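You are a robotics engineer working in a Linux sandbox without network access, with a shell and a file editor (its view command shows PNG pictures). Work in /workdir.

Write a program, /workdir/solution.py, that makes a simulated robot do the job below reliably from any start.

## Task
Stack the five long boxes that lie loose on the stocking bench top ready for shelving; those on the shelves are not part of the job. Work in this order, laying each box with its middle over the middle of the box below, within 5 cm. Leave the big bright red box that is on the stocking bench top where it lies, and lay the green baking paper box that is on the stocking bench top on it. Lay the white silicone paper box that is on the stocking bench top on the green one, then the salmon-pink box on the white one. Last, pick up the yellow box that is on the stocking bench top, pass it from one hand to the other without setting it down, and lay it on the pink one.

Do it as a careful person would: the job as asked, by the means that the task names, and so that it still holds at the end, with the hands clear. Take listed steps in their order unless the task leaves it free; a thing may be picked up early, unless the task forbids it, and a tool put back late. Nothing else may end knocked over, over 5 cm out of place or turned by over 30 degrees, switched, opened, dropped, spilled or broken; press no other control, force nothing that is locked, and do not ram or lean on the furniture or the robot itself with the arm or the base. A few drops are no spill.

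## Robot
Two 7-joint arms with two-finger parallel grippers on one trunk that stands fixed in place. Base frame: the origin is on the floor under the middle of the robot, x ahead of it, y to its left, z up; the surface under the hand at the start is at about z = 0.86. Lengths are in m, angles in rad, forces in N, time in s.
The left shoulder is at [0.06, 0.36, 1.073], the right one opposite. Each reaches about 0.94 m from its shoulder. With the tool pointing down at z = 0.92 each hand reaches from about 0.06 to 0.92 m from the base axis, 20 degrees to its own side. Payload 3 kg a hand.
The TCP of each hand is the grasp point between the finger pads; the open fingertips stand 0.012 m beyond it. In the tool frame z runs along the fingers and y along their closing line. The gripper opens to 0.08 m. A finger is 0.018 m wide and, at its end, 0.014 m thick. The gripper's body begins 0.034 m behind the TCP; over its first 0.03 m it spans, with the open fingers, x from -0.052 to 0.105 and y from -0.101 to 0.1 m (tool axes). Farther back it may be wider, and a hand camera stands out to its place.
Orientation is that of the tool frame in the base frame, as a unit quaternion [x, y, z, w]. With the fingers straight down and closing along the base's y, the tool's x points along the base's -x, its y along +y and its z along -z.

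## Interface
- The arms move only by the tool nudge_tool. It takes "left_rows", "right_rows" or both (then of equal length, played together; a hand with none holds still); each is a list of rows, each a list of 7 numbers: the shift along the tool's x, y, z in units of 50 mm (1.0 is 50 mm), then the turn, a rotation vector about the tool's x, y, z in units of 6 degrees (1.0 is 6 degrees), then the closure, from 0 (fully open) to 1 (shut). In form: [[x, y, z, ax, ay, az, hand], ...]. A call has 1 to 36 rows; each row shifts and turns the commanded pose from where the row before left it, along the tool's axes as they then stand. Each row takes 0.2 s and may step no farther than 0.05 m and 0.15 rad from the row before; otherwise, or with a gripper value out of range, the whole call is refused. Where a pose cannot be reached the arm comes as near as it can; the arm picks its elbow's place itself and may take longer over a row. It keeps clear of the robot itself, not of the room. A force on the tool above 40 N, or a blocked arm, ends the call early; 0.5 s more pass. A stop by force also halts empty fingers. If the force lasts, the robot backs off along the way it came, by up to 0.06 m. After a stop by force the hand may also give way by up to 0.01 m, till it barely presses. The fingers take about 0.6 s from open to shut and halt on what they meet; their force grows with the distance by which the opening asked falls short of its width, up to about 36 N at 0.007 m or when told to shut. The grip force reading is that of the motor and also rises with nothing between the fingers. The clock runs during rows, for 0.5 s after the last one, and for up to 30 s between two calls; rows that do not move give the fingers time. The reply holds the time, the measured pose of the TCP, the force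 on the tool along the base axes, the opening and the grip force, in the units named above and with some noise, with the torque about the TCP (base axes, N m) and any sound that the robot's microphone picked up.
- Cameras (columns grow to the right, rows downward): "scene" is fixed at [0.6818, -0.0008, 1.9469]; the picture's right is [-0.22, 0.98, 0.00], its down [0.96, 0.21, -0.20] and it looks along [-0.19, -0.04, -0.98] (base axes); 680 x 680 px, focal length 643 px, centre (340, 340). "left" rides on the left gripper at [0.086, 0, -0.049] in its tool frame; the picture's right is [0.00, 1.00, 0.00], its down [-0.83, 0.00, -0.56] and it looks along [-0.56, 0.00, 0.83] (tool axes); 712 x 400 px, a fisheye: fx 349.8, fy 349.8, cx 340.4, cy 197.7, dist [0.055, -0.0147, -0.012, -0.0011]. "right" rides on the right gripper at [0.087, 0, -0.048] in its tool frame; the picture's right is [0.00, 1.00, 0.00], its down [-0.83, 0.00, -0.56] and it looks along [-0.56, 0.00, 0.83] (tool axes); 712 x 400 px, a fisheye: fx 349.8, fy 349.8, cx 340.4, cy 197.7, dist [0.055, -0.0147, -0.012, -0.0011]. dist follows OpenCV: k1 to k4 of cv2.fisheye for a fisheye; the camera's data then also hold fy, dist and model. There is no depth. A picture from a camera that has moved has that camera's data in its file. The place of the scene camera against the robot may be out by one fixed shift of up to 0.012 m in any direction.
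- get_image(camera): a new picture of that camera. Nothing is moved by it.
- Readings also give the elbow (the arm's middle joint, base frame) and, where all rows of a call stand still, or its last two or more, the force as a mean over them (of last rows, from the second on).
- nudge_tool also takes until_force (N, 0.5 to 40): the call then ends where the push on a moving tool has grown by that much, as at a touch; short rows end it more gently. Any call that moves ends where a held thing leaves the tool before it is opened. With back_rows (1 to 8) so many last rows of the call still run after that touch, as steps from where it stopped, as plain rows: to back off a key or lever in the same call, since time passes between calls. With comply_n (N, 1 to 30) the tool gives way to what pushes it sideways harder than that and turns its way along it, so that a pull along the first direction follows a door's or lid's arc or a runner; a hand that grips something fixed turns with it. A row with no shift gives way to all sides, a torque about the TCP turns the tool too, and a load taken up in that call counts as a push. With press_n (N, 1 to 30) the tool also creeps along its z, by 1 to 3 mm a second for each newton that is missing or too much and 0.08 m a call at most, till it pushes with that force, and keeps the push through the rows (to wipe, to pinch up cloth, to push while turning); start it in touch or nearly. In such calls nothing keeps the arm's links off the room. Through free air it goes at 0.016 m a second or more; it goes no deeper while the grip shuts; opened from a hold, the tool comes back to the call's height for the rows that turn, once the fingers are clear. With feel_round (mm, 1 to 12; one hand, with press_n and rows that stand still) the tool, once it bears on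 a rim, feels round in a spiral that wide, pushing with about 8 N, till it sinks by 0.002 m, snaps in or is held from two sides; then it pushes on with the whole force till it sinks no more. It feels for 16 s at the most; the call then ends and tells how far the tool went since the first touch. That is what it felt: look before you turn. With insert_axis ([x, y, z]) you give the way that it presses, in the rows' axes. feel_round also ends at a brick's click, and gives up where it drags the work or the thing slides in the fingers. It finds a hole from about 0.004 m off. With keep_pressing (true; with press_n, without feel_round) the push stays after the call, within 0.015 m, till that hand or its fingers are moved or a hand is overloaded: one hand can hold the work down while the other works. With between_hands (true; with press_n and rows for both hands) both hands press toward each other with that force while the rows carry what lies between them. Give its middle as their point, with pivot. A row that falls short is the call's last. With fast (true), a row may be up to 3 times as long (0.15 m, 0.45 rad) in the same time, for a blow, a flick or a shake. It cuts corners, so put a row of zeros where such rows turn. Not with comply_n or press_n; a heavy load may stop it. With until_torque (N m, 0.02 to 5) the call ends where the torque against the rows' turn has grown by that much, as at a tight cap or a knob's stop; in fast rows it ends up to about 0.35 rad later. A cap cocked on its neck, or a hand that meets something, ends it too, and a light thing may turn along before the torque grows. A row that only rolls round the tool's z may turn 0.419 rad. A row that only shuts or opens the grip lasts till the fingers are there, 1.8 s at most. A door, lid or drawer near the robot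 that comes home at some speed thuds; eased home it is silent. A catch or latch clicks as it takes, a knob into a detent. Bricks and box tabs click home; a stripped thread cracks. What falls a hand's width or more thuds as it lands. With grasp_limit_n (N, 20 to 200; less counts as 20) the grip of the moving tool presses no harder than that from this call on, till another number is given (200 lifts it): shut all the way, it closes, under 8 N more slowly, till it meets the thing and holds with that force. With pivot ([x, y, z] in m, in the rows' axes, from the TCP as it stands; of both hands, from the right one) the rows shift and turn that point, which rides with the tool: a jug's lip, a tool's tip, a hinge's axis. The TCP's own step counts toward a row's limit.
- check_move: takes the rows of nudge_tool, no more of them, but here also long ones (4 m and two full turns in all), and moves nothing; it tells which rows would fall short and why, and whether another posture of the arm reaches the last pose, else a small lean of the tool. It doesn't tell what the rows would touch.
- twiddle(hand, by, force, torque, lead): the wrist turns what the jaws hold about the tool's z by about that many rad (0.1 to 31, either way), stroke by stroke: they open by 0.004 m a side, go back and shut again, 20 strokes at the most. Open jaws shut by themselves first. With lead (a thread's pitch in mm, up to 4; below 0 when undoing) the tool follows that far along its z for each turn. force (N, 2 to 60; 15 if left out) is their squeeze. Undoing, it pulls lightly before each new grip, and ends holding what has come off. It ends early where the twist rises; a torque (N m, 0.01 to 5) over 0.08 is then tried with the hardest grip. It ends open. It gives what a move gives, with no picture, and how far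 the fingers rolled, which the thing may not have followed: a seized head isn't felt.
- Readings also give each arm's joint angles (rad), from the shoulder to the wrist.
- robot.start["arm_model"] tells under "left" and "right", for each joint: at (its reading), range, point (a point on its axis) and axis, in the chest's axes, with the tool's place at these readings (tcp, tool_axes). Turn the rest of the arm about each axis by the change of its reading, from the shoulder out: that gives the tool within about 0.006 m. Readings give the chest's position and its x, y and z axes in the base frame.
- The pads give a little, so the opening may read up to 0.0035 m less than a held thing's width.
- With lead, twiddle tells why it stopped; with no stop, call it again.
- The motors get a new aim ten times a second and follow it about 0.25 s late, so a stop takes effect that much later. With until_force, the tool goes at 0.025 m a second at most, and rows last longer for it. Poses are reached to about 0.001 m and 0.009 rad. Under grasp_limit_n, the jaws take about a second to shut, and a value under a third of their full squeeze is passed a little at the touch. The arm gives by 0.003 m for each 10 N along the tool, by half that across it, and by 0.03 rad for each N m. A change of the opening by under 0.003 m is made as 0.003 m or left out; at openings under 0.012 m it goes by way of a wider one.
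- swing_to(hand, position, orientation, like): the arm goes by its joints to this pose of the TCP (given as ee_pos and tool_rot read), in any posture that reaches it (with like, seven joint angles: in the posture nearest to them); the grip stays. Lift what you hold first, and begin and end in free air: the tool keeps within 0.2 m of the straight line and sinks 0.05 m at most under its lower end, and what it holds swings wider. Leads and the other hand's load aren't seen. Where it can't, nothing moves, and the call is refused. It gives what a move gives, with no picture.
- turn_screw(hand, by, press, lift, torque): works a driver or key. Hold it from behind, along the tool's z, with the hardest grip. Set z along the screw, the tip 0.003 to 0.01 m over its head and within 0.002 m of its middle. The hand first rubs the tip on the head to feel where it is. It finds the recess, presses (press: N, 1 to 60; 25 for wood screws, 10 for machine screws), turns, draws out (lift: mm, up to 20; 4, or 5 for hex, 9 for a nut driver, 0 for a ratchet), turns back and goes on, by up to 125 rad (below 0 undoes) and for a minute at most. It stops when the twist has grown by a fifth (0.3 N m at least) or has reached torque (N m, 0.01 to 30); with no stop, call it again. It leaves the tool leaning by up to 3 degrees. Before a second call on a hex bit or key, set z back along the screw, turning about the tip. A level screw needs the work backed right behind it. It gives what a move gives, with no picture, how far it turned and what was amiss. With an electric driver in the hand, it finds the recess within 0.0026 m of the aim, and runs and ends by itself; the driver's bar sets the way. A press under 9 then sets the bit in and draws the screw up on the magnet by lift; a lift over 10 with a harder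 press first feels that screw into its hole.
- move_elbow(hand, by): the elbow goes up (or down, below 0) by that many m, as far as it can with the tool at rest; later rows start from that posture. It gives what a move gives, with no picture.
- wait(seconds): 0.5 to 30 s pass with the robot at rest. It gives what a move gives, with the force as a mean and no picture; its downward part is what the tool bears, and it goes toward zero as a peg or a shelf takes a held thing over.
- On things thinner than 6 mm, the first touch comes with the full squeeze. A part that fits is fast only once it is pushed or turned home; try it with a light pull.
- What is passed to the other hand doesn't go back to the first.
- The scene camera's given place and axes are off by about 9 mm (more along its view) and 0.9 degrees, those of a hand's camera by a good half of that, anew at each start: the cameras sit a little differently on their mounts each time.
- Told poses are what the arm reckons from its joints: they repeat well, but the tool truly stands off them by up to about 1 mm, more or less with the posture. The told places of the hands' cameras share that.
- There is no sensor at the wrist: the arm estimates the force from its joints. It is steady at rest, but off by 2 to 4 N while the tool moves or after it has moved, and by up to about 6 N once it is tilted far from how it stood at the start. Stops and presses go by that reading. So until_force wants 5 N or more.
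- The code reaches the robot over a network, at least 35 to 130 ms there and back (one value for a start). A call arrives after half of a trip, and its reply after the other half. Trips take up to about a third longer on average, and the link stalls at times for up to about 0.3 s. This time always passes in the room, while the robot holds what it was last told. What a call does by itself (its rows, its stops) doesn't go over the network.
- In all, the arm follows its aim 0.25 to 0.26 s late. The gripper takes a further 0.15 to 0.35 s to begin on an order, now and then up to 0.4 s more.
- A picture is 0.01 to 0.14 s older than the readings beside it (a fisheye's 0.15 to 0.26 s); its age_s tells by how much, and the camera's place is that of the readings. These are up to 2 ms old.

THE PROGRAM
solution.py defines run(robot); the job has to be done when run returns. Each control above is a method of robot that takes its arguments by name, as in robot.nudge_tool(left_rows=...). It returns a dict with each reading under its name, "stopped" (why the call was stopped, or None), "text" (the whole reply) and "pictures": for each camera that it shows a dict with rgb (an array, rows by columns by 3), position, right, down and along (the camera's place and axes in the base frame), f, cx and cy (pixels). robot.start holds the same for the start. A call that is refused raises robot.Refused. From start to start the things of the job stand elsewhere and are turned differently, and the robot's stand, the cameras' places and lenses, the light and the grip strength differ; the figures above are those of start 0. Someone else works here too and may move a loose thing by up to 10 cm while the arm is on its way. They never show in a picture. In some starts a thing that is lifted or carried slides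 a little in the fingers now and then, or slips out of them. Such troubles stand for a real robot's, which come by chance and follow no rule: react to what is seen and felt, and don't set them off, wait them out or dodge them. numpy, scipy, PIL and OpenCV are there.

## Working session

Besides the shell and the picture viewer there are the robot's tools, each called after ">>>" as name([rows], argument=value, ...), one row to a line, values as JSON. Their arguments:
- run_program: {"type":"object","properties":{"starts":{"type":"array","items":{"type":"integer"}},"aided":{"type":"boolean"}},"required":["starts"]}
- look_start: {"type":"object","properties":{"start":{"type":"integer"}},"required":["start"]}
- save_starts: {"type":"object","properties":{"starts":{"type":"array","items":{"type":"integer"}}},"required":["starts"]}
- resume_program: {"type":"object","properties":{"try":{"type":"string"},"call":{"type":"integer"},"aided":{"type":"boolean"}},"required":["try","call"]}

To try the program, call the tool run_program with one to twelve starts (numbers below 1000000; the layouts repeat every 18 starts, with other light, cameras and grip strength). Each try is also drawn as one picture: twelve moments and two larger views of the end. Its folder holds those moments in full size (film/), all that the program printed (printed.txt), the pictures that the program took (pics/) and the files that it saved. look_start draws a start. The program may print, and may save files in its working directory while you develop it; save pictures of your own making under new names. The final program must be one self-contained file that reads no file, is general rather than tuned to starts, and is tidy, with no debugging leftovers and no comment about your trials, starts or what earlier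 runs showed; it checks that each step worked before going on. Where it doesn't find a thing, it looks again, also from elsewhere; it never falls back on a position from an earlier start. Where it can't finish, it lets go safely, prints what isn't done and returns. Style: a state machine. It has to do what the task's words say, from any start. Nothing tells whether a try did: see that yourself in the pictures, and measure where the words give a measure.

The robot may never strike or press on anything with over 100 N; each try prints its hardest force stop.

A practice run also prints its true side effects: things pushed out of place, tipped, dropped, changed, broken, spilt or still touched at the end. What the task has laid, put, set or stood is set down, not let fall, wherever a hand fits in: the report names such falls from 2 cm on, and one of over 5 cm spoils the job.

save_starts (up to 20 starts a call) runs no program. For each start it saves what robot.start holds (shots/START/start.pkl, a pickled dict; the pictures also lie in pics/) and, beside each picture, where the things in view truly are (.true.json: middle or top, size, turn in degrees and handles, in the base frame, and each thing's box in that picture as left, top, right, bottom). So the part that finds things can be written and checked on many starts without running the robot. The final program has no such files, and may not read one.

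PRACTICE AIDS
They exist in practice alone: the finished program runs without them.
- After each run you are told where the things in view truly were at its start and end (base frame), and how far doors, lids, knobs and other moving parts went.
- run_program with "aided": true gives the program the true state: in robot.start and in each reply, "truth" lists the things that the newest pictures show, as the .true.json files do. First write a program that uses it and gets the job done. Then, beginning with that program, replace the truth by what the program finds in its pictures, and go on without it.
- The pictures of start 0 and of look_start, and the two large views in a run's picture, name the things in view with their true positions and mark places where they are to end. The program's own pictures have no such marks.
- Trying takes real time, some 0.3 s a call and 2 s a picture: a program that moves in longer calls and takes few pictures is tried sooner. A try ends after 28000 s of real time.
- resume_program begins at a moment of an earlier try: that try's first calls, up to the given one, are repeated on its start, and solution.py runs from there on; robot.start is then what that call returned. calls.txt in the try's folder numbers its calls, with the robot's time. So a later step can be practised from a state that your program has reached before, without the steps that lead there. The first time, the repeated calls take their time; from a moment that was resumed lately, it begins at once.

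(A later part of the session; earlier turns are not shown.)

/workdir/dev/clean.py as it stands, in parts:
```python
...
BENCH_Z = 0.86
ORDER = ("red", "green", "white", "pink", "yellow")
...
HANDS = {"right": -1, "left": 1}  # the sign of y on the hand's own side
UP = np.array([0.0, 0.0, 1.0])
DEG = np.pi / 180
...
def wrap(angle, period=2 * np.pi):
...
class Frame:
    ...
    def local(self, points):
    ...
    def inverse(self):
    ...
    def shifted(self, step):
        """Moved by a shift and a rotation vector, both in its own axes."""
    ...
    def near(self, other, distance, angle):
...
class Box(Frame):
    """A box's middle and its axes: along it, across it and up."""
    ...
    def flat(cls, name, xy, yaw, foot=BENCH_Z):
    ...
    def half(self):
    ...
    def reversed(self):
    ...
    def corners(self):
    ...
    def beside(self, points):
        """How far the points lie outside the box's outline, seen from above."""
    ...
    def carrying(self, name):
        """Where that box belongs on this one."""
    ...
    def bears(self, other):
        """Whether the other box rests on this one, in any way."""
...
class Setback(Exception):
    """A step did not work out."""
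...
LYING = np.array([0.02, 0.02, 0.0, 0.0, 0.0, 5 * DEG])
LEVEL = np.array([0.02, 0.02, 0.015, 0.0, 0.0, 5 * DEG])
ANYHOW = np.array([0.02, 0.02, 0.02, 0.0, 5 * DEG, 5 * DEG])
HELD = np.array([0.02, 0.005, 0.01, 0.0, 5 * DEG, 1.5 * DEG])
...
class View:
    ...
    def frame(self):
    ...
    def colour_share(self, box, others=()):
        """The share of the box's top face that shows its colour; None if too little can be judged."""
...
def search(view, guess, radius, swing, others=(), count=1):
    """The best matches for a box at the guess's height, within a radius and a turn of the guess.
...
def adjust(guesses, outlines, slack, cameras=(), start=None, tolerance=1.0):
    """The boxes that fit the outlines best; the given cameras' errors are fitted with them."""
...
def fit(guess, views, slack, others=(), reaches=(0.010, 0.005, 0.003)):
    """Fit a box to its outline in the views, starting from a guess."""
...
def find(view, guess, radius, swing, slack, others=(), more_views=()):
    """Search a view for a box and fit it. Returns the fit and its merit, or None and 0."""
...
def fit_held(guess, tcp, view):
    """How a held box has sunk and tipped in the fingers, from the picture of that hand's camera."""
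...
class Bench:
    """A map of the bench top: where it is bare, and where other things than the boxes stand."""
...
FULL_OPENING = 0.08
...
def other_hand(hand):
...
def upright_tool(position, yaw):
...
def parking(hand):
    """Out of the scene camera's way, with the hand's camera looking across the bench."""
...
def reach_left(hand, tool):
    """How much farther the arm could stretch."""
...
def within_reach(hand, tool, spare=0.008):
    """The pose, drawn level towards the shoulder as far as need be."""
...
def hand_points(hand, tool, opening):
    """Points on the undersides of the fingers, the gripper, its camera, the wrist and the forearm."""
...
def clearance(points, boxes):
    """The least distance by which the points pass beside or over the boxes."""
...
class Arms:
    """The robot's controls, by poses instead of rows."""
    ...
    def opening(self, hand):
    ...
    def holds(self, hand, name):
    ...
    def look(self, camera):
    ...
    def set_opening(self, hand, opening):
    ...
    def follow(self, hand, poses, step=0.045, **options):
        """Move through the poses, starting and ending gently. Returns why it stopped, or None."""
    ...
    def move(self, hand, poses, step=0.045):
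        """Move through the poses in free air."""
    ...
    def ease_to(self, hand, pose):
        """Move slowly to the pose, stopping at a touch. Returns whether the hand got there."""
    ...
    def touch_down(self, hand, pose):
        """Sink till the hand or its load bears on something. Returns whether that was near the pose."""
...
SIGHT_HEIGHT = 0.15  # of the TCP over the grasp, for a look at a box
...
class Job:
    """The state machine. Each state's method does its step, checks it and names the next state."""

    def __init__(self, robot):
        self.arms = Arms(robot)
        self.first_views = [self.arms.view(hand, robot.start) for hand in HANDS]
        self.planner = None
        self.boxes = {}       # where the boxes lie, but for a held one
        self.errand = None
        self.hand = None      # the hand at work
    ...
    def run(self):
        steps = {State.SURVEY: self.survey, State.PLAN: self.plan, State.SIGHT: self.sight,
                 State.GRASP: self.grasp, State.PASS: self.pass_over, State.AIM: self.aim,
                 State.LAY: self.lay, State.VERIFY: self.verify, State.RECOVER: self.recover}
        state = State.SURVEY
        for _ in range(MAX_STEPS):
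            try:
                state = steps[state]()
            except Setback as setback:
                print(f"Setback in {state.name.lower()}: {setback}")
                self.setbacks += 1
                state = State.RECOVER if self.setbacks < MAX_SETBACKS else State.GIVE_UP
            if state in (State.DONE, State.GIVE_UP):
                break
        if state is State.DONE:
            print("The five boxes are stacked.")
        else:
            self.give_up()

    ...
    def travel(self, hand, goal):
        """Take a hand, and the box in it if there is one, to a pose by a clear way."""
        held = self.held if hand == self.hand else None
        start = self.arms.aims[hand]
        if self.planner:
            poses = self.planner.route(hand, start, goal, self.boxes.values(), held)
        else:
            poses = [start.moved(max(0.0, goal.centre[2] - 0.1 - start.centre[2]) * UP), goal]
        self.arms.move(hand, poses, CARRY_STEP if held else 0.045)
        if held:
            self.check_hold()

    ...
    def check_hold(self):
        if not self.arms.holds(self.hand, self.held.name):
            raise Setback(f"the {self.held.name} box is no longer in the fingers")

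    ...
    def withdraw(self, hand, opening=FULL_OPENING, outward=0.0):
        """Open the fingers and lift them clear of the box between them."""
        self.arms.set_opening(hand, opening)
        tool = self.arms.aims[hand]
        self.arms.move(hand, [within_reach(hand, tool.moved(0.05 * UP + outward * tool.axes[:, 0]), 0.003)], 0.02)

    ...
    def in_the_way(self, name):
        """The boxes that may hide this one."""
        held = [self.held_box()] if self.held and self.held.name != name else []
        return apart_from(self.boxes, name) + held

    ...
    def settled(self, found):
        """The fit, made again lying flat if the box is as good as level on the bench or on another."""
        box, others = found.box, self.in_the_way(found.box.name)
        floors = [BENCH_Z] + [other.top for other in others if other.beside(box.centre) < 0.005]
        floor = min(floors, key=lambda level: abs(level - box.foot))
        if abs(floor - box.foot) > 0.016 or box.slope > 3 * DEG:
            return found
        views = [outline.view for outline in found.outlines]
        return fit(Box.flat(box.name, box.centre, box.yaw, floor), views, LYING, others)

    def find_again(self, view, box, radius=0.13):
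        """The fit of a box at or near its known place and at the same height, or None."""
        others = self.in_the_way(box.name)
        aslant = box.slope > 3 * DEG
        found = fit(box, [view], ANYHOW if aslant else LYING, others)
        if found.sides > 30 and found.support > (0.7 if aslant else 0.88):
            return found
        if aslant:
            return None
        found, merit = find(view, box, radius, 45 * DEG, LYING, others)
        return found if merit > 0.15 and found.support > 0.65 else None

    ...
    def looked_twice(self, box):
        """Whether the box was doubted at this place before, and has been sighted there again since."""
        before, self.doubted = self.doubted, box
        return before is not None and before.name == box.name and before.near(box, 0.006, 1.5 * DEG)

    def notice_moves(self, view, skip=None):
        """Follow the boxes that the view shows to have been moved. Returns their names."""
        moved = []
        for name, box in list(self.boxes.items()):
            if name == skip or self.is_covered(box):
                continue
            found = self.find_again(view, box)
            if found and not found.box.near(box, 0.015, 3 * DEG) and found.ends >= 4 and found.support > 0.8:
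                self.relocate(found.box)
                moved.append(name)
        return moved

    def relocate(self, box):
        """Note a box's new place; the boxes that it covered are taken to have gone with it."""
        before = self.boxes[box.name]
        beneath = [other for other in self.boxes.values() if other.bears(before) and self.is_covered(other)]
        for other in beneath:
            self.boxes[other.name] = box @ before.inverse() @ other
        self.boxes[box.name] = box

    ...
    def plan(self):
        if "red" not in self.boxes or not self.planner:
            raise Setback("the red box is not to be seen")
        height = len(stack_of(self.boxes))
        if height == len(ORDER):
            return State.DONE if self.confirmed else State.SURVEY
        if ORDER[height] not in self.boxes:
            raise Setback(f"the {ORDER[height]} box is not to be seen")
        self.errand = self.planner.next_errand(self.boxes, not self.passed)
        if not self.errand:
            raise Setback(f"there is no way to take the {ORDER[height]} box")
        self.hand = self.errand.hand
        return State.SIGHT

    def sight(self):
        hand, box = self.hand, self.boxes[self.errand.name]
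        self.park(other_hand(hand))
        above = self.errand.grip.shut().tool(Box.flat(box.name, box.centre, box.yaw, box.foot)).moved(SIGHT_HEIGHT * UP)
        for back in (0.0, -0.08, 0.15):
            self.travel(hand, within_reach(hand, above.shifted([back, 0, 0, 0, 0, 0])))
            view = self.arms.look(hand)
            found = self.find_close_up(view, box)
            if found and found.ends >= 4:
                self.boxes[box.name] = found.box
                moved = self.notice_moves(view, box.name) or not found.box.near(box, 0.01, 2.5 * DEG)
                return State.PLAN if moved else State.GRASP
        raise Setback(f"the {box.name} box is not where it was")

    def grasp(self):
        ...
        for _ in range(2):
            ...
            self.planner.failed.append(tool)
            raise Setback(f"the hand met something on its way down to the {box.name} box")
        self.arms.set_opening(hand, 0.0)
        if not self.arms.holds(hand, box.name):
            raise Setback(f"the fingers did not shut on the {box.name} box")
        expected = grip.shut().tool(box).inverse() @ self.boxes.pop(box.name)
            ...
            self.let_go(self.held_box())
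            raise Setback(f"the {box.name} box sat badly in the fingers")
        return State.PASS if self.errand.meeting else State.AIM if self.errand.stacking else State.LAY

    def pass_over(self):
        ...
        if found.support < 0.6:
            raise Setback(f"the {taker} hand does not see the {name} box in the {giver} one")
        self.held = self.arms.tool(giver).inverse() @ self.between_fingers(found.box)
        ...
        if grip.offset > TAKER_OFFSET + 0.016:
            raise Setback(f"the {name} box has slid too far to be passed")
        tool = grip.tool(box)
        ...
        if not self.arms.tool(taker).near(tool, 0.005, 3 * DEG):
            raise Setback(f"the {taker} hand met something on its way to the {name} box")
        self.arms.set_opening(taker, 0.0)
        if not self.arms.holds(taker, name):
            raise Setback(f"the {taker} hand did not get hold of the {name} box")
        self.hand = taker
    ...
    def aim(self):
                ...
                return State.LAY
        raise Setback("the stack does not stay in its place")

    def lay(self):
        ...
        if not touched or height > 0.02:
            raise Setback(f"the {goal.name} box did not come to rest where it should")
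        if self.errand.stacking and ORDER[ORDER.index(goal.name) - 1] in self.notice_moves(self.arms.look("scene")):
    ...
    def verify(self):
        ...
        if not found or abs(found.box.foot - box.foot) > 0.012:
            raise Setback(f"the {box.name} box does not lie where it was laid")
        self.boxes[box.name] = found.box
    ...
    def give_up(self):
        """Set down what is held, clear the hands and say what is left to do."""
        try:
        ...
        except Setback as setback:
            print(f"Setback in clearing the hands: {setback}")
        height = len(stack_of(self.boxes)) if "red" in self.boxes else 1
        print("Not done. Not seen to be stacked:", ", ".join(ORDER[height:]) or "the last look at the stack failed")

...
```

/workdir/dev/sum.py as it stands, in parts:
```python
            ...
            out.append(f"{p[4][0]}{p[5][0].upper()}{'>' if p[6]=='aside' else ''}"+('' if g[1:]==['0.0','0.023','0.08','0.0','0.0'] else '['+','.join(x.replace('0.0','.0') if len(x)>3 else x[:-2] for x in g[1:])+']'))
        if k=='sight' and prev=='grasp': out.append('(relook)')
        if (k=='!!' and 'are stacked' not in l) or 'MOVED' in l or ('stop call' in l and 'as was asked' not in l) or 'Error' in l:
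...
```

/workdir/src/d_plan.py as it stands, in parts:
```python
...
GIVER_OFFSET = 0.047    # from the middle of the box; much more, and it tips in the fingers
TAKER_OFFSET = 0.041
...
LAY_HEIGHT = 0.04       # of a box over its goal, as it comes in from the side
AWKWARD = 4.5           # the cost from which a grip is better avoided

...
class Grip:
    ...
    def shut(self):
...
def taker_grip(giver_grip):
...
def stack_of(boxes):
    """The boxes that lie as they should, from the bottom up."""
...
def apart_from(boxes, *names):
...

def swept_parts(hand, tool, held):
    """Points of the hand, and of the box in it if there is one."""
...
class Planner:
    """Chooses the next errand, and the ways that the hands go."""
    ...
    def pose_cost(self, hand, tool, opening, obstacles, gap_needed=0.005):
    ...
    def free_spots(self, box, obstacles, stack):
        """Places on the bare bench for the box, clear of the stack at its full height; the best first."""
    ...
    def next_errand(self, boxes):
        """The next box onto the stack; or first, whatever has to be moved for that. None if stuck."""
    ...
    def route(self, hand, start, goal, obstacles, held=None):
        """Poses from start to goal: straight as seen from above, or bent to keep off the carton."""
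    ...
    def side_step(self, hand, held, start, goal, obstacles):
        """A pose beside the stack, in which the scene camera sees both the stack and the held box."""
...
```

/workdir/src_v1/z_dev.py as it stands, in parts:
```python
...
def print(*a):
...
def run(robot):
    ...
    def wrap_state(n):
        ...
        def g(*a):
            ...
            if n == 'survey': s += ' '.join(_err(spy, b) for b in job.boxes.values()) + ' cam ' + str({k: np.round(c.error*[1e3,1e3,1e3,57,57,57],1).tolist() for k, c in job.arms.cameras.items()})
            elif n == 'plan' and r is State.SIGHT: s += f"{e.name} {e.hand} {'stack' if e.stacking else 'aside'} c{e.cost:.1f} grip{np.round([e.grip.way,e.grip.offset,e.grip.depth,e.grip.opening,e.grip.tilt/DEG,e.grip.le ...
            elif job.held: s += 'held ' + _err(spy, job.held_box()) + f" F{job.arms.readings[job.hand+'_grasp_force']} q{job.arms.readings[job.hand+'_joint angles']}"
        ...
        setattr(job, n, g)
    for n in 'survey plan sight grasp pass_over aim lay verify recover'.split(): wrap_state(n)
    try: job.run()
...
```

```bash
cd /workdir && python3 - <<'E'
def sub(f,a,b):
    s=open(f).read(); assert s.count(a)==1,(f,a,s.count(a)); open(f,'w').write(s.replace(a,b))
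P='src/d_plan.py'
sub(P,'''def swept_parts(hand, tool, held):''','''def overhead(hand, tool, boxes, back=0.0):
    """An upright pose well above the tool's and clear of the boxes, for a look from close by."""
    pose = upright_tool(tool.centre + SIGHT_HEIGHT * UP, tool.yaw).shifted([back, 0, 0, 0, 0, 0])
    while clearance(hand_points(hand, within_reach(hand, pose), FULL_OPENING), boxes) < 0.025:
        pose = pose.moved(0.02 * UP)
    return within_reach(hand, pose)


def swept_parts(hand, tool, held):''')
sub(P,'''AWKWARD = 4.5 ''','''SIGHT_HEIGHT = 0.15     # of the TCP over its place on a box, for a look at that box
AWKWARD = 4.5 ''')
E
cat > src/e_job.py <<'E'


# ---------------------------------------------------------------- the job

MAX_SETBACKS = 14
MAX_STEPS = 250
CARRY_STEP = 0.035   # m in a row, with a box in the hand
PULL_FORCE = 8       # N on a box's top, to draw it over the bench
NEAREST_SIGHT = 0.021  # a hand's camera makes nothing of a face that is closer than this
LOOKOUTS = {"right": ((0.50, -0.50), (0.70, -0.55), (0.50, -0.80), (0.60, -0.20)),
            "left": ((0.50, 0.50), (0.68, 0.50), (0.50, 0.75), (0.60, 0.20))}


class State(Enum):
    SURVEY = auto()   # look over the whole bench
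    PLAN = auto()     # choose the next errand
    SIGHT = auto()    # look at the box from close by
    PULL = auto()     # draw it clear of its neighbour
    GRASP = auto()    # take it and lift it
    PASS = auto()     # pass it to the other hand
    AIM = auto()      # bring it beside the stack and look at both
    LAY = auto()      # set it down and let go
    VERIFY = auto()   # see that it lies as it should
    RECOVER = auto()  # get the hands free after a setback
    DONE = auto()
    GIVE_UP = auto()


class Job:
    """The state machine. Each state's method does its step, checks it and names the next state."""

    def __init__(self, robot):
        self.arms = Arms(robot)
        self.first_views = [self.arms.view(hand, robot.start) for hand in HANDS]
        self.planner = None
        self.boxes = {}         # where the boxes lie, but for a held one
        self.first_places = {}  # where they lay at first
        self.untouched = set()  # the names of those that still lie there
        self.outlines = []      # all that the cameras have seen of them there
        self.errand = None
        self.hand = None        # the hand at work
        self.held = None        # the box in that hand, in the tool's axes
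        self.dropped = None     # the name of a box that was last known to be in a hand
        self.doubted = None     # a box's place that the last look before a grasp did not bear out
        self.survey_due = True
        self.setbacks = 0

    def run(self):
        steps = {State.SURVEY: self.survey, State.PLAN: self.plan, State.SIGHT: self.sight,
                 State.PULL: self.pull, State.GRASP: self.grasp, State.PASS: self.pass_over,
                 State.AIM: self.aim, State.LAY: self.lay, State.VERIFY: self.verify,
                 State.RECOVER: self.recover}
        state = State.SURVEY
        for _ in range(MAX_STEPS):
            try:
                state = steps[state]()
            except Setback as setback:
                print(f"Setback in {state.name.lower()}: {setback}")
                self.setbacks += 1
                state = State.RECOVER if self.setbacks < MAX_SETBACKS else State.GIVE_UP
            if state in (State.DONE, State.GIVE_UP):
                break
        if state is State.DONE:
            print("The five boxes are stacked.")
        else:
            self.give_up()

    # ---- moving

    def travel(self, hand, goal):
        """Take a hand, and the box in it if there is one, to a pose by a clear way."""
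        held = self.held if hand == self.hand else None
        start = self.arms.aims[hand]
        if self.planner:
            poses = self.planner.route(hand, start, goal, self.boxes.values(), held)
        else:
            poses = [start.moved(max(0.0, goal.centre[2] - 0.1 - start.centre[2]) * UP), goal]
        self.arms.move(hand, poses, CARRY_STEP if held else 0.045)
        if held:
            self.check_hold()

    def park(self, *hands):
        for hand in hands:
            if not self.arms.tool(hand).near(parking(hand), 0.02, 5 * DEG):
                self.travel(hand, parking(hand))

    def descend(self, tool, height):
        """Bring the hand at work over the pose, and then straight down to that height above it."""
        hand = self.hand
        if abs(self.arms.opening(hand) - self.errand.grip.opening) > 0.004:
            self.arms.set_opening(hand, self.errand.grip.opening)
        rise = self.arms.aims[hand].centre[2] - tool.centre[2]
        self.arms.move(hand, [within_reach(hand, tool.moved(lift * UP), 0.003) for lift in (rise, height)], 0.03)

    def withdraw(self, hand, opening=FULL_OPENING, outward=0.0):
        """Open the fingers and lift them clear of the box between them."""
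        self.arms.set_opening(hand, opening)
        tool = self.arms.aims[hand]
        self.arms.move(hand, [within_reach(hand, tool.moved(0.05 * UP + outward * tool.axes[:, 0]), 0.003)], 0.02)

    def let_go(self, box):
        self.boxes[box.name] = box
        self.held = self.dropped = None
        self.withdraw(self.hand, FULL_OPENING if self.errand.stacking else self.errand.grip.opening)

    def check_hold(self):
        if not self.arms.holds(self.hand, self.held.name):
            raise Setback(f"the {self.held.name} box is no longer in the fingers")

    def held_box(self):
        return self.arms.tool(self.hand) @ self.held

    # ---- finding the boxes

    def in_the_way(self, name):
        """The boxes that may hide this one."""
        held = [self.held_box()] if self.held and self.held.name != name else []
        return apart_from(self.boxes, name) + held

    def is_covered(self, box):
        return any(box.bears(other) and abs(wrap(box.yaw - other.yaw, np.pi)) < 20 * DEG
                   for other in self.boxes.values())

    def settled(self, found):
        """The fit, made again lying flat if the box is as good as level on the bench or on another."""
        box, others = found.box, self.in_the_way(found.box.name)
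        floors = [BENCH_Z] + [other.top for other in others if other.beside(box.centre) < 0.005]
        floor = min(floors, key=lambda level: abs(level - box.foot))
        if abs(floor - box.foot) > 0.016 or box.slope > 3 * DEG:
            return found
        views = [outline.view for outline in found.outlines]
        return fit(Box.flat(box.name, box.centre, box.yaw, floor), views, LYING, others)

    def find_again(self, view, box, radius=0.13):
        """The fit of a box at or near its known place and at the same height, or None."""
        others = self.in_the_way(box.name)
        aslant = box.slope > 3 * DEG
        found = fit(box, [view], ANYHOW if aslant else LYING, others)
        if found.sides > 30 and found.support > (0.7 if aslant else 0.88):
            return found
        if aslant:
            return None
        found, merit = find(view, box, radius, 45 * DEG, LYING, others)
        return found if merit > 0.15 and found.support > 0.65 else None

    def find_anywhere(self, view, name):
        guess = Box.flat(name, (0.6, -0.08), 0.0)
        found, merit = find(view, guess, 0.7, 90 * DEG, LEVEL, self.in_the_way(name))
        return self.settled(found) if merit > 0.2 else None

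    def find_close_up(self, view, box):
        """The fit of a box under the hand's camera; aslant or at another height only if that is clear."""
        best = self.find_again(view, box)
        needed = best.support + 0.15 if best else 0.65
        for rise in (0.0, 0.03, 0.06, -0.03):
            if needed < 1 and box.foot + rise > BENCH_Z - 0.01:
                guess = Box.flat(box.name, box.centre, box.yaw, box.foot + rise)
                free, merit = find(view, guess, 0.13, 45 * DEG, ANYHOW, self.in_the_way(box.name))
                if merit > 0.15 and free.box.corners()[:, 2].min() > BENCH_Z - 0.016:
                    free = self.settled(free)
                    if free.support > needed:
                        best, needed = free, free.support
        return best

    def looked_twice(self, box):
        """Whether the box was doubted at this place before, and has been sighted there again since."""
        before, self.doubted = self.doubted, box
        return before is not None and before.name == box.name and before.near(box, 0.006, 1.5 * DEG)

    def notice_moves(self, view, skip=None):
        """Follow the boxes that the view shows to have been moved. Returns their names."""
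        moved = []
        for name, box in list(self.boxes.items()):
            if name == skip or self.is_covered(box):
                continue
            found = self.find_again(view, box)
            if found and not found.box.near(box, 0.015, 3 * DEG) and found.ends >= 4 and found.support > 0.8:
                self.relocate(found.box)
                moved.append(name)
        return moved

    def relocate(self, box):
        """Note a box's new place; the boxes that it covered are taken to have gone with it."""
        before = self.boxes[box.name]
        beneath = [other for other in self.boxes.values() if other.bears(before) and self.is_covered(other)]
        for other in beneath:
            self.boxes[other.name] = box @ before.inverse() @ other
        self.boxes[box.name] = box
        self.untouched.discard(box.name)

    def stack_has_moved(self, scene):
        """Follow the box that the held one is to lie on. Returns whether it has been moved."""
        below = self.boxes[ORDER[ORDER.index(self.held.name) - 1]]
        if below.name in self.notice_moves(scene):
            return True
        share = scene.colour_share(below, self.in_the_way(below.name))
        if share is not None and share < 0.1 and not self.find_again(scene, below, 0.01):
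            raise Setback(f"the {below.name} box is no longer on top of the stack")
        return False

    def recount_stack(self, view, pile):
        """Find the top of what was stacked, and keep the boxes under it. Returns whether it was found."""
        for height in reversed(range(len(pile))):
            guess = pile[height]
            found, merit = find(view, guess, 0.15, 90 * DEG, LYING)
            if merit < 0.15:
                continue
            in_place = found.box.near(guess, 0.015, 3 * DEG) or found.box.reversed().near(guess, 0.015, 3 * DEG)
            on_bench = Box.flat(guess.name, guess.centre, guess.yaw)
            if in_place or not height or merit > find(view, on_bench, 0.3, 90 * DEG, LYING)[1]:
                self.boxes = {box.name: box for box in pile[:height + 1]}
                if guess.name == self.dropped or not height:
                    self.boxes[guess.name] = found.box
                elif not in_place and self.find_again(view, pile[height - 1], 0.01):
                    self.boxes[guess.name] = found.box
                elif not in_place:
                    self.relocate(found.box)
                return True
        return False

    def calibrate(self, views, radius):
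        """Fit the cameras' errors and the boxes' first places to each other, with these views added."""
        count = len(self.outlines)
        for view in views:
            seen = dict(self.boxes)
            for _ in range(2):
                fits = []
                for name in sorted(self.untouched):
                    found, merit = find(view, seen[name], radius, 4 * DEG, LEVEL, apart_from(seen, name))
                    if merit > 0.15 and found.support > 0.6 and found.box.near(self.boxes[name], 1.5 * radius, 4 * DEG):
                        seen[name] = found.box
                        fits.append(found)
            self.outlines += [found.outlines[0] for found in fits]
        if len(self.outlines) > count:
            self.first_places, _ = adjust(self.first_places, self.outlines, 2 * LYING, list(self.arms.cameras.values()))
            self.boxes.update((name, self.first_places[name]) for name in self.untouched)

    # ---- seeing a held box

    def between_fingers(self, box, shift_back=0.0):
        """The box put square and midway between the fingers of the hand at work, in that tool's axes."""
        held = self.arms.tool(self.hand).inverse() @ box.shifted([-shift_back, 0, 0, 0, 0, 0])
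        across = np.array([0.0, np.sign(held.axes[1, 1]), 0.0])
        along = held.axes[:, 0] * [1, 0, 1] / np.linalg.norm(held.axes[::2, 0])
        axes = np.column_stack([along, across, np.cross(along, across)])
        return replace(held, centre=held.centre * [1, 0, 1], axes=axes)

    def sense_sag(self):
        """See from the hand at work how far the box has sunk and tipped in its fingers."""
        view, guess = self.arms.look(self.hand), self.held_box()
        if guess.local(view.frame()[0])[2] - guess.half[2] > NEAREST_SIGHT:
            found = fit_held(guess, self.arms.tool(self.hand).centre, view)
            if found.support > 0.6 and found.sides >= 12:
                self.held = self.between_fingers(found.box, guess.local(found.box.centre)[0])

    def sense_shift(self, scene):
        """See in the scene how far the box has slid along between the fingers."""
        box = self.held_box()
        others = self.in_the_way(box.name)
        (match, score), = search(scene, box, 0.13, 0.0, others)
        along, across, _ = box.local(match.centre)
        if score > 0.1 and abs(across) < 0.02:
            found = fit(box.shifted([along, 0, 0, 0, 0, 0]), [scene], LYING * [1, 0.2, 0, 0, 0, 0.2], others)
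            if found.ends >= 4 and found.support > 0.6:
                self.held = self.between_fingers(found.box)

    def watch_hold(self):
        """See from the free hand how the box sits in the other. Returns whether it was seen."""
        self.check_hold()
        view = self.arms.look(other_hand(self.hand))
        found = fit(self.held_box(), [view], HELD, reaches=(0.02, 0.01, 0.005, 0.003))
        if found.support > 0.6:
            self.held = self.between_fingers(found.box)
        return found.support > 0.6

    # ---- the states

    def survey(self):
        self.park(*HANDS)
        scene = self.arms.look("scene")
        pile = stack_of(self.boxes) if "red" in self.boxes else []
        if pile and ORDER[len(pile):len(pile) + 1] == (self.dropped,):
            pile.append(pile[-1].carrying(self.dropped))
        if not self.recount_stack(scene, pile) and pile:
            hand = max(HANDS, key=lambda hand: reach_left(hand, upright_tool(pile[-1].centre, 0)))
            yaw = parking(hand).yaw + wrap(pile[-1].yaw - parking(hand).yaw, np.pi)
            self.travel(hand, overhead(hand, upright_tool(pile[-1].centre + 0.03 * UP, yaw), pile))
            view = self.arms.look(hand)
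            self.park(hand)
            if not self.recount_stack(view, pile):
                self.boxes = {}
        self.dropped = None
        for name in ("red", "green", "yellow", "pink", "white"):
            found = None if name in self.boxes else self.find_anywhere(scene, name)
            if found:
                self.boxes[name] = found.box
        if not self.planner and self.boxes:
            self.first_places = {name: Box.flat(name, box.centre, box.yaw) for name, box in self.boxes.items()}
            self.untouched = set(self.boxes)
            self.calibrate([scene, *self.first_views, *map(self.arms.look, HANDS)], 0.06)
            self.planner = Planner(Bench(scene, self.boxes.values()))
        for hand, places in LOOKOUTS.items():
            for xy in places:
                missing = [name for name in ORDER if name not in self.boxes]
                if missing:
                    self.travel(hand, within_reach(hand, upright_tool([*xy, 1.2], parking(hand).yaw)))
                    view = self.arms.look(hand)
                    for found in filter(None, (self.find_anywhere(view, name) for name in missing)):
                        self.boxes[found.box.name] = found.box
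            self.park(hand)
        self.survey_due = False
        return State.PLAN

    def plan(self):
        if self.survey_due:
            return State.SURVEY
        if "red" not in self.boxes or not self.planner:
            raise Setback("the red box is not to be seen")
        height = len(stack_of(self.boxes))
        if height == len(ORDER):
            return State.DONE
        if ORDER[height] not in self.boxes:
            raise Setback(f"the {ORDER[height]} box is not to be seen")
        self.errand = self.planner.next_errand(self.boxes)
        if not self.errand:
            raise Setback(f"there is no way to take the {ORDER[height]} box")
        self.hand = self.errand.hand
        return State.SIGHT

    def sight(self):
        hand, box = self.hand, self.boxes[self.errand.name]
        self.park(other_hand(hand))
        for back in (0.0, -0.08, 0.15):
            self.travel(hand, overhead(hand, self.errand.grip.tool(box), self.boxes.values(), back))
            view = self.arms.look(hand)
            self.calibrate([view], 0.01)
            found = self.find_close_up(view, self.boxes[box.name])
            if found and found.ends >= 4:
                self.boxes[box.name] = found.box
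                self.untouched.discard(box.name)
                if self.notice_moves(view, box.name) or not found.box.near(box, 0.01, 2.5 * DEG):
                    return State.PLAN
                return State.PULL if isinstance(self.errand.grip, Press) else State.GRASP
        raise Setback(f"the {box.name} box is not where it was")

    def pull(self):
        hand, box, goal = self.hand, self.boxes[self.errand.name], self.errand.goal
        tool = self.errand.grip.tool(box)
        self.descend(tool, 0.015)
        if not self.arms.touch_down(hand, tool):
            self.planner.failed.append(tool)
            raise Setback(f"the fingertips did not come to rest on the {box.name} box")
        shift = (goal.centre - box.centre) * [1, 1, 0]
        stopped = self.arms.follow(hand, [self.arms.aims[hand].moved(shift)], 0.006, press_n=PULL_FORCE)
        if stopped:
            raise Setback(f"the {box.name} box would not be drawn aside: {stopped}")
        self.let_go(box.moved(shift))
        return State.VERIFY

    def grasp(self):
        hand, grip, box = self.hand, self.errand.grip, self.boxes[self.errand.name]
        tool = grip.tool(box)
        self.descend(tool, grip.depth + 0.03)
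        found = self.find_close_up(self.arms.look(hand), box)
        in_place = found and found.box.near(box, 0.03, 2.5 * DEG) and abs(box.local(found.box.centre)[1]) < 0.007
        if not in_place and not self.looked_twice(box):
            return State.SIGHT
        if not self.arms.ease_to(hand, tool):
            self.planner.failed.append(tool)
            raise Setback(f"the hand met something on its way down to the {box.name} box")
        self.arms.set_opening(hand, 0.0)
        if not self.arms.holds(hand, box.name):
            raise Setback(f"the fingers did not shut on the {box.name} box")
        if box.name == ORDER[-1] and hand != self.planner.taker:
            self.planner.taker = None
        expected = grip.shut().tool(box).inverse() @ self.boxes.pop(box.name)
        self.held, self.dropped = expected, box.name
        self.arms.move(hand, [within_reach(hand, tool.moved(0.03 * UP), 0.003)], 0.012)
        self.check_hold()
        scene = self.arms.look("scene")
        self.sense_sag()
        self.sense_shift(scene)
        self.notice_moves(scene)
        if not self.held.near(expected, 0.03, 6 * DEG):
            self.arms.touch_down(hand, tool)
            self.let_go(self.held_box())
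            raise Setback(f"the {box.name} box sat badly in the fingers")
        return State.PASS if self.errand.meeting else State.AIM if self.errand.stacking else State.LAY

    def pass_over(self):
        giver, taker, name = self.hand, other_hand(self.hand), self.errand.name
        grip, outward = taker_grip(self.errand.grip), np.array([0.0, HANDS[taker], 0.0])
        self.travel(giver, self.errand.meeting @ self.held.inverse())
        self.arms.set_opening(taker, grip.opening)
        self.travel(taker, grip.tool(self.held_box()).moved(0.1 * UP + 0.08 * outward))
        if not self.watch_hold():
            raise Setback(f"the {taker} hand does not see the {name} box in the {giver} one")
        box, giving = self.held_box(), self.arms.tool(giver)
        grip = replace(grip, offset=GIVER_OFFSET + TAKER_OFFSET + grip.way * box.local(giving.centre)[0])
        if grip.offset > TAKER_OFFSET + 0.016:
            raise Setback(f"the {name} box has slid too far to be passed")
        tool = grip.tool(box)
        self.arms.move(taker, [tool.moved(0.045 * UP + away * outward) for away in (0.04, 0.018)], 0.025)
        self.check_hold()
        if not self.arms.ease_to(taker, tool):
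            raise Setback(f"the {taker} hand met something on its way to the {name} box")
        self.arms.set_opening(taker, 0.0)
        if not self.arms.holds(taker, name):
            raise Setback(f"the {taker} hand did not get hold of the {name} box")
        self.hand = taker
        self.held = self.between_fingers(box)
        self.withdraw(giver, outward=0.02)
        self.check_hold()
        self.planner.taker = taker
        self.arms.move(giver, [within_reach(giver, giving.moved(0.1 * UP - 0.08 * outward))])
        self.watch_hold()
        self.park(giver)
        self.check_hold()
        return State.AIM

    def aim(self):
        errand = self.errand
        for _ in range(3):
            goal = self.boxes[ORDER[ORDER.index(errand.name) - 1]].carrying(errand.name)
            errand.goal = goal if abs(wrap(goal.yaw - errand.goal.yaw)) < 90 * DEG else goal.reversed()
            self.travel(self.hand, self.planner.side_step(self.hand, self.held, self.held_box(), errand.goal,
                                                          list(self.boxes.values())))
            scene = self.arms.look("scene")
            self.sense_sag()
            self.sense_shift(scene)
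            if not self.stack_has_moved(scene):
                return State.LAY
        raise Setback("the stack does not stay in its place")

    def lay(self):
        hand, goal = self.hand, self.errand.goal
        self.travel(hand, within_reach(hand, (goal @ self.held.inverse()).moved(LAY_HEIGHT * UP), 0.003))
        self.sense_sag()
        tool = goal @ self.held.inverse()
        self.arms.move(hand, [tool.moved(0.015 * UP)], 0.012)
        self.check_hold()
        at_rest = self.arms.touch_down(hand, tool)
        self.check_hold()
        if not at_rest:
            raise Setback(f"the {goal.name} box did not come to rest where it should")
        if self.errand.stacking and self.stack_has_moved(self.arms.look("scene")):
            self.arms.move(hand, [within_reach(hand, tool.moved(LAY_HEIGHT * UP), 0.003)], 0.012)
            return State.AIM
        self.let_go(goal)
        return State.VERIFY

    def verify(self):
        hand, box = self.hand, self.boxes[self.errand.name]
        self.travel(hand, overhead(hand, upright_tool(box.centre, self.arms.tool(hand).yaw), self.boxes.values()))
        view, others = self.arms.look(hand), self.in_the_way(box.name)
        found = fit(box, [view], LYING, others)
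        as_laid = found.support > 0.4 and found.box.near(box, 0.012, 2 * DEG) and (view.colour_share(box, others) or 0) > 0.5
        if found.support > 0.85 or not as_laid:
            found = self.find_close_up(view, box)
            if not found or abs(found.box.foot - box.foot) > 0.012:
                raise Setback(f"the {box.name} box does not lie where it was laid")
            self.boxes[box.name] = found.box
        self.survey_due |= self.errand.stacking and box.name == ORDER[-1]
        return State.PLAN

    def recover(self):
        self.survey_due = True
        self.untouched.clear()
        if self.held and not self.arms.holds(self.hand, self.held.name):
            self.held = None
        for hand in HANDS:
            if not (self.held and hand == self.hand) and self.arms.tool(hand).centre[2] < parking(hand).centre[2] - 0.01:
                self.withdraw(hand, outward=0.02 if self.held else 0.0)
        if not self.held:
            return State.SURVEY
        self.park(other_hand(self.hand))
        obstacles = list(self.boxes.values())
        for spot in self.planner.free_spots(self.held_box(), obstacles, self.boxes["red"]):
            for goal in sorted((spot, spot.reversed()), key=lambda end: abs(wrap(end.yaw - self.held_box().yaw))):
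                if self.planner.pose_cost(self.hand, goal @ self.held.inverse(), FULL_OPENING, obstacles) < 1.5:
                    self.errand = replace(self.errand, goal=goal, stacking=False, meeting=None)
                    return State.LAY
        return State.GIVE_UP

    def give_up(self):
        """Set down what is held, clear the hands and say what is left to do."""
        try:
            if self.recover() is State.LAY:
                self.lay()
            elif self.held:
                self.arms.touch_down(self.hand, self.arms.tool(self.hand).moved((BENCH_Z - self.held_box().foot) * UP))
                self.let_go(self.held_box())
            self.park(*HANDS)
        except Setback as setback:
            print(f"Setback in clearing the hands: {setback}")
        height = len(stack_of(self.boxes)) if "red" in self.boxes else 1
        print("Not done. Not seen to be stacked:", ", ".join(ORDER[height:]) or "the last look at the stack failed")


def run(robot):
    Job(robot).run()
E
python3 - <<'E'
def sub(f,a,b):
    s=open(f).read(); assert s.count(a)==1,(f,a,s.count(a)); open(f,'w').write(s.replace(a,b))
Z='/workdir/src/z_dev.py'
sub(Z,"""            elif n == 'plan' and r is State.SIGHT: s +=""","""            elif n == 'plan' and r is State.SIGHT and isinstance(e.grip, Press): s += f"{e.name} {e.hand} pull c{e.cost:.1f} press{e.grip.way},{e.grip.offset},{e.grip.tilt/DEG:.0f} by {np.round(e.goal.centre-job.boxes[e.name].centre,2)}"
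            elif n == 'plan' and r is State.SIGHT: s +=""")
sub(Z,"'survey plan sight grasp","'survey plan sight pull grasp")
S='/workdir/dev/sum.py'
sub(S,"""        if k=='sight' and prev""","""        if k=='plan' and ' pull ' in l: p=l.split(); out.append(f"{p[4][0]}{p[5][0].upper()}~"+l.split(' pull ')[1].replace(' ','_'))
        if k=='sight' and prev""")
E
dev/build.sh && python3 -m pyflakes dev/clean.py 2>&1 | head
```

```text
1704 solution.py
python3.13: No module named pyflakes
```

>>> run_program(starts=[7,11,15,14,10,2], aided=true)

```text
start 7: the program ran to its end; ended at 207 s after 123 calls; force stops 0; side effects: none; picture: runs/014_start7/film.png
truly, at the start (base frame, m): baking paper box middle [0.397, -0.354, 0.889], turned -89.0 degrees; zip bag box middle [0.543, -0.29, 0.891], turned -90.0 degrees; silicone paper box middle [0.645, -0.387, 0.885], turned 101.0 degrees; kitchen foil box middle [0.655, 0.08, 0.888], turned -90.0 degrees; cling film box middle [0.444, 0.012, 0.885], turned -178.0 degrees; front carton flap middle [0.794, 0.055, 1.007], turned to 128.0 degrees (shut 0.0, open 150.0); delivery note middle [0.61, 0.27, 0.86], turned -94.0 degrees; rubber stamp middle [0.73, 0.265, 0.899], turned -82.0 degrees; handle bag roll middle [0.852, 0.057, 0.89], turned -90.0 degrees; handle bag roll middle [0.879, 0.057, 0.935], turned -90.0 degrees
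truly, at the end (base frame, m): baking paper box middle [0.542, -0.29, 0.95], turned -90.0 degrees; zip bag box middle [0.543, -0.29, 0.891], turned -90.0 degrees; silicone paper box middle [0.543, -0.291, 1.004], turned 90.0 degrees; kitchen foil box middle [0.542, -0.292, 1.056], turned -90.0 degrees; cling film box middle [0.543, -0.293, 1.109], turned -89.0 degrees; sponge middle [0.42, 0.55, 0.876]; ink pad middle [0.42, 0.4, 0.868], turned -90.0 degrees; kitchen scale middle [0.655, 0.605, 0.869], turned 0.0 degrees
truly, parts that move: front carton flap turns from 0 (shut) to 150 (open) degrees: 128 at the start, 128 to 128 on the way, 128 at the end; right carton flap turns from 0 (shut) to 150 (open) degrees: 112 at the start, 112 to 112 on the way, 112 at the end; left carton flap turns from 0 (shut) to 150 (open) degrees: 108 at the start, 108 to 108 on the way, 108 at the end; clear key slides from 0 (shut) to 4 (open) mm: -0 at the start, -0 to -0 on the way, -0 at the end; print key slides from 0 (shut) to 4 (open) mm: -0 at the start, -0 to -0 on the way, -0 at the end
[207s] The five boxes are stacked.

start 11: the program ran to its end; ended at 179 s after 105 calls; force stops 0; side effects: none; picture: runs/014_start11/film.png
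truly, at the start (base frame, m): baking paper box middle [0.364, -0.094, 0.889], turned 102.0 degrees; zip bag box middle [0.543, -0.09, 0.891], turned -90.0 degrees; silicone paper box middle [0.697, -0.067, 0.885], turned -95.0 degrees; kitchen foil box middle [0.655, 0.28, 0.888], turned -90.0 degrees; cling film box middle [0.464, 0.343, 0.885], turned -72.0 degrees; front carton flap middle [0.794, 0.255, 1.007], turned to 128.0 degrees (shut 0.0, open 150.0); delivery note middle [0.61, 0.47, 0.86], turned -94.0 degrees; rubber stamp middle [0.73, 0.465, 0.899], turned -82.0 degrees; handle bag roll middle [0.879, 0.257, 0.935], turned -90.0 degrees; handle bag roll middle [0.852, 0.257, 0.89], turned -90.0 degrees; right carton flap middle [0.905, 0.081, 1.01], turned to 112.0 degrees (shut 0.0, open 150.0)
truly, at the end (base frame, m): baking paper box middle [0.544, -0.088, 0.951], turned 90.0 degrees; zip bag box middle [0.543, -0.09, 0.891], turned -90.0 degrees; silicone paper box middle [0.545, -0.088, 1.004], turned -90.0 degrees; kitchen foil box middle [0.547, -0.088, 1.057], turned -90.0 degrees; cling film box middle [0.548, -0.091, 1.109], turned -90.0 degrees; ink pad middle [0.42, 0.6, 0.868], turned -90.0 degrees; sponge middle [0.42, 0.75, 0.876]; delivery note middle [0.61, 0.47, 0.86], turned -94.0 degrees
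truly, parts that move: front carton flap turns from 0 (shut) to 150 (open) degrees: 128 at the start, 128 to 128 on the way, 128 at the end; right carton flap turns from 0 (shut) to 150 (open) degrees: 112 at the start, 112 to 112 on the way, 112 at the end; back carton flap turns from 0 (shut) to 150 (open) degrees: 102 at the start, 102 to 102 on the way, 102 at the end; left carton flap turns from 0 (shut) to 150 (open) degrees: 108 at the start, 108 to 108 on the way, 108 at the end; clear key slides from 0 (shut) to 4 (open) mm: -0 at the start, -0 to -0 on the way, -0 at the end; station power switch turns from -12 (shut) to 12 (open) degrees: 12 at the start, 12 to 12 on the way, 12 at the end; print key slides from 0 (shut) to 4 (open) mm: -0 at the start, -0 to -0 on the way, -0 at the end; kitchen scale tare button slides from 0 (shut) to 2 (open) mm: -0 at the start, -0 to -0 on the way, -0 at the end
[179s] The five boxes are stacked.

start 15: the program ran to its end; ended at 279 s after 163 calls; force stops 0; side effects: none; picture: runs/014_start15/film.png
truly, at the start (base frame, m): baking paper box middle [0.491, -0.325, 0.889], turned 86.0 degrees; zip bag box middle [0.658, -0.383, 0.891], turned -86.0 degrees; silicone paper box middle [0.749, -0.221, 0.885], turned 93.0 degrees; kitchen foil box middle [0.705, 0.13, 0.888], turned -90.0 degrees; cling film box middle [0.451, 0.153, 0.885], turned -99.0 degrees
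truly, at the end (base frame, m): baking paper box middle [0.658, -0.382, 0.95], turned 94.0 degrees; zip bag box middle [0.658, -0.383, 0.891], turned -86.0 degrees; silicone paper box middle [0.657, -0.379, 1.004], turned 93.0 degrees; kitchen foil box middle [0.657, -0.377, 1.056], turned -86.0 degrees; cling film box middle [0.656, -0.376, 1.109], turned -87.0 degrees; sponge middle [0.47, 0.6, 0.876]; ink pad middle [0.47, 0.45, 0.868], turned -90.0 degrees
truly, parts that move: right carton flap turns from 0 (shut) to 150 (open) degrees: 112 at the start, 112 to 112 on the way, 112 at the end; front carton flap turns from 0 (shut) to 150 (open) degrees: 128 at the start, 128 to 128 on the way, 128 at the end; top bench drawer slides from 0 (shut) to 400 (open) mm: 0 at the start, 0 to 0 on the way, 0 at the end; clear key slides from 0 (shut) to 4 (open) mm: -0 at the start, -0 to -0 on the way, -0 at the end; left carton flap turns from 0 (shut) to 150 (open) degrees: 108 at the start, 108 to 108 on the way, 108 at the end
[191s] Setback in aim: the right hand did not get there: stopped in row 16 (right hand): the held thing left the tool; the commanded pose
[218s] Setback in lay: the right hand did not get there: stopped in row 4 (right hand): the held thing left the tool; the commanded pose 
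[279s] The five boxes are stacked.

start 14: the program ran to its end; ended at 265 s after 155 calls; force stops 0; side effects: none; picture: runs/014_start14/film.png
truly, at the start (base frame, m): baking paper box middle [0.536, -0.255, 0.889], turned -89.0 degrees; zip bag box middle [0.702, -0.31, 0.891], turned 82.0 degrees; silicone paper box middle [0.862, -0.361, 0.885], turned -84.0 degrees; kitchen foil box middle [0.805, 0.13, 0.888], turned -90.0 degrees; cling film box middle [0.685, 0.194, 0.885], turned 88.0 degrees; front carton flap middle [0.944, 0.105, 1.007], turned to 128.0 degrees (shut 0.0, open 150.0); delivery note middle [0.76, 0.32, 0.86], turned -94.0 degrees; rubber stamp middle [0.88, 0.315, 0.899], turned -82.0 degrees; ink pad middle [0.57, 0.45, 0.868], turned -90.0 degrees
truly, at the end (base frame, m): baking paper box middle [0.705, -0.31, 0.951], turned -98.0 degrees; zip bag box middle [0.702, -0.31, 0.891], turned 82.0 degrees; silicone paper box middle [0.705, -0.311, 1.004], turned -98.0 degrees; kitchen foil box middle [0.705, -0.311, 1.057], turned -98.0 degrees; cling film box middle [0.704, -0.312, 1.109], turned 82.0 degrees; sponge middle [0.57, 0.6, 0.876]; ink pad middle [0.57, 0.45, 0.868], turned -90.0 degrees
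truly, parts that move: front carton flap turns from 0 (shut) to 150 (open) degrees: 128 at the start, 128 to 128 on the way, 128 at the end; right cupboard door turns from 0 (shut) to 105 (open) degrees: 0 at the start, 0 to 0 on the way, 0 at the end; right carton flap turns from 0 (shut) to 150 (open) degrees: 112 at the start, 112 to 112 on the way, 112 at the end; left carton flap turns from 0 (shut) to 150 (open) degrees: 108 at the start, 108 to 108 on the way, 108 at the end; clear key slides from 0 (shut) to 4 (open) mm: -0 at the start, -0 to -0 on the way, -0 at the end; print key slides from 0 (shut) to 4 (open) mm: -0 at the start, -0 to -0 on the way, -0 at the end; station power switch turns from -12 (shut) to 12 (open) degrees: 12 at the start, 12 to 12 on the way, 12 at the end; kitchen scale tare button slides from 0 (shut) to 2 (open) mm: -0 at the start, -0 to -0 on the way, -0 at the end
[58s] Setback in aim: the right hand did not get there: stopped in row 10 (right hand): the held thing left the tool; the commanded pose
[158s] Setback in aim: the right hand did not get there: stopped in row 5 (right hand): the held thing left the tool; the commanded pose 
[264s] The five boxes are stacked.

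start 10: the program ran to its end; ended at 206 s after 121 calls; force stops 0; side effects: none; picture: runs/014_start10/film.png
truly, at the start (base frame, m): baking paper box middle [0.469, -0.142, 0.889], turned -102.0 degrees; zip bag box middle [0.603, -0.129, 0.891], turned -91.0 degrees; silicone paper box middle [0.782, -0.199, 0.885], turned 78.0 degrees; kitchen foil box middle [0.755, 0.23, 0.888], turned -90.0 degrees; cling film box middle [0.518, 0.291, 0.885], turned 45.0 degrees; front carton flap middle [0.894, 0.205, 1.007], turned to 128.0 degrees (shut 0.0, open 150.0)
truly, at the end (base frame, m): baking paper box middle [0.603, -0.129, 0.95], turned -92.0 degrees; zip bag box middle [0.603, -0.129, 0.891], turned -91.0 degrees; silicone paper box middle [0.603, -0.129, 1.004], turned 88.0 degrees; kitchen foil box middle [0.602, -0.128, 1.057], turned -92.0 degrees; cling film box middle [0.603, -0.13, 1.109], turned 88.0 degrees; ink pad middle [0.52, 0.55, 0.868], turned -90.0 degrees; sponge middle [0.52, 0.7, 0.876]
truly, parts that move: front carton flap turns from 0 (shut) to 150 (open) degrees: 128 at the start, 128 to 128 on the way, 128 at the end; right cupboard door turns from 0 (shut) to 105 (open) degrees: 0 at the start, 0 to 0 on the way, 0 at the end; right carton flap turns from 0 (shut) to 150 (open) degrees: 112 at the start, 112 to 112 on the way, 112 at the end; left carton flap turns from 0 (shut) to 150 (open) degrees: 108 at the start, 108 to 108 on the way, 108 at the end; clear key slides from 0 (shut) to 4 (open) mm: -0 at the start, -0 to -0 on the way, -0 at the end; print key slides from 0 (shut) to 4 (open) mm: -0 at the start, -0 to -0 on the way, -0 at the end; kitchen scale tare button slides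 from 0 (shut) to 2 (open) mm: -0 at the start, -0 to -0 on the way, -0 at the end; station power switch turns from -12 (shut) to 12 (open) degrees: 12 at the start, 12 to 12 on the way, 12 at the end
[64s] Setback in grasp: the white box sat badly in the fingers
[206s] The five boxes are stacked.

start 2: the program ran to its end; ended at 169 s after 104 calls; force stops 0; side effects: none; picture: runs/014_start2/film.png
truly, at the start (base frame, m): baking paper box middle [0.528, 0.048, 0.889], turned 3.0 degrees; zip bag box middle [0.591, -0.198, 0.891], turned 102.0 degrees; silicone paper box middle [0.78, -0.118, 0.885], turned -88.0 degrees; kitchen foil box middle [0.705, 0.28, 0.888], turned -90.0 degrees; cling film box middle [0.509, 0.205, 0.885], turned -29.0 degrees; front carton flap middle [0.844, 0.255, 1.007], turned to 128.0 degrees (shut 0.0, open 150.0); delivery note middle [0.66, 0.47, 0.86], turned -94.0 degrees; rubber stamp middle [0.78, 0.465, 0.899], turned -82.0 degrees; ink pad middle [0.47, 0.6, 0.868], turned -90.0 degrees; handle bag roll middle [0.929, 0.257, 0.935], turned -90.0 degrees
truly, at the end (base frame, m): baking paper box middle [0.591, -0.198, 0.951], turned -78.0 degrees; zip bag box middle [0.591, -0.198, 0.891], turned 102.0 degrees; silicone paper box middle [0.591, -0.198, 1.004], turned -78.0 degrees; kitchen foil box middle [0.595, -0.195, 1.057], turned -78.0 degrees; cling film box middle [0.593, -0.195, 1.109], turned -77.0 degrees; ink pad middle [0.47, 0.6, 0.868], turned -90.0 degrees; sponge middle [0.47, 0.75, 0.876]
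truly, parts that move: front carton flap turns from 0 (shut) to 150 (open) degrees: 128 at the start, 128 to 128 on the way, 128 at the end; right carton flap turns from 0 (shut) to 150 (open) degrees: 112 at the start, 112 to 112 on the way, 112 at the end; left carton flap turns from 0 (shut) to 150 (open) degrees: 108 at the start, 108 to 108 on the way, 108 at the end; clear key slides from 0 (shut) to 4 (open) mm: -0 at the start, -0 to -0 on the way, -0 at the end
[169s] The five boxes are stacked.
```

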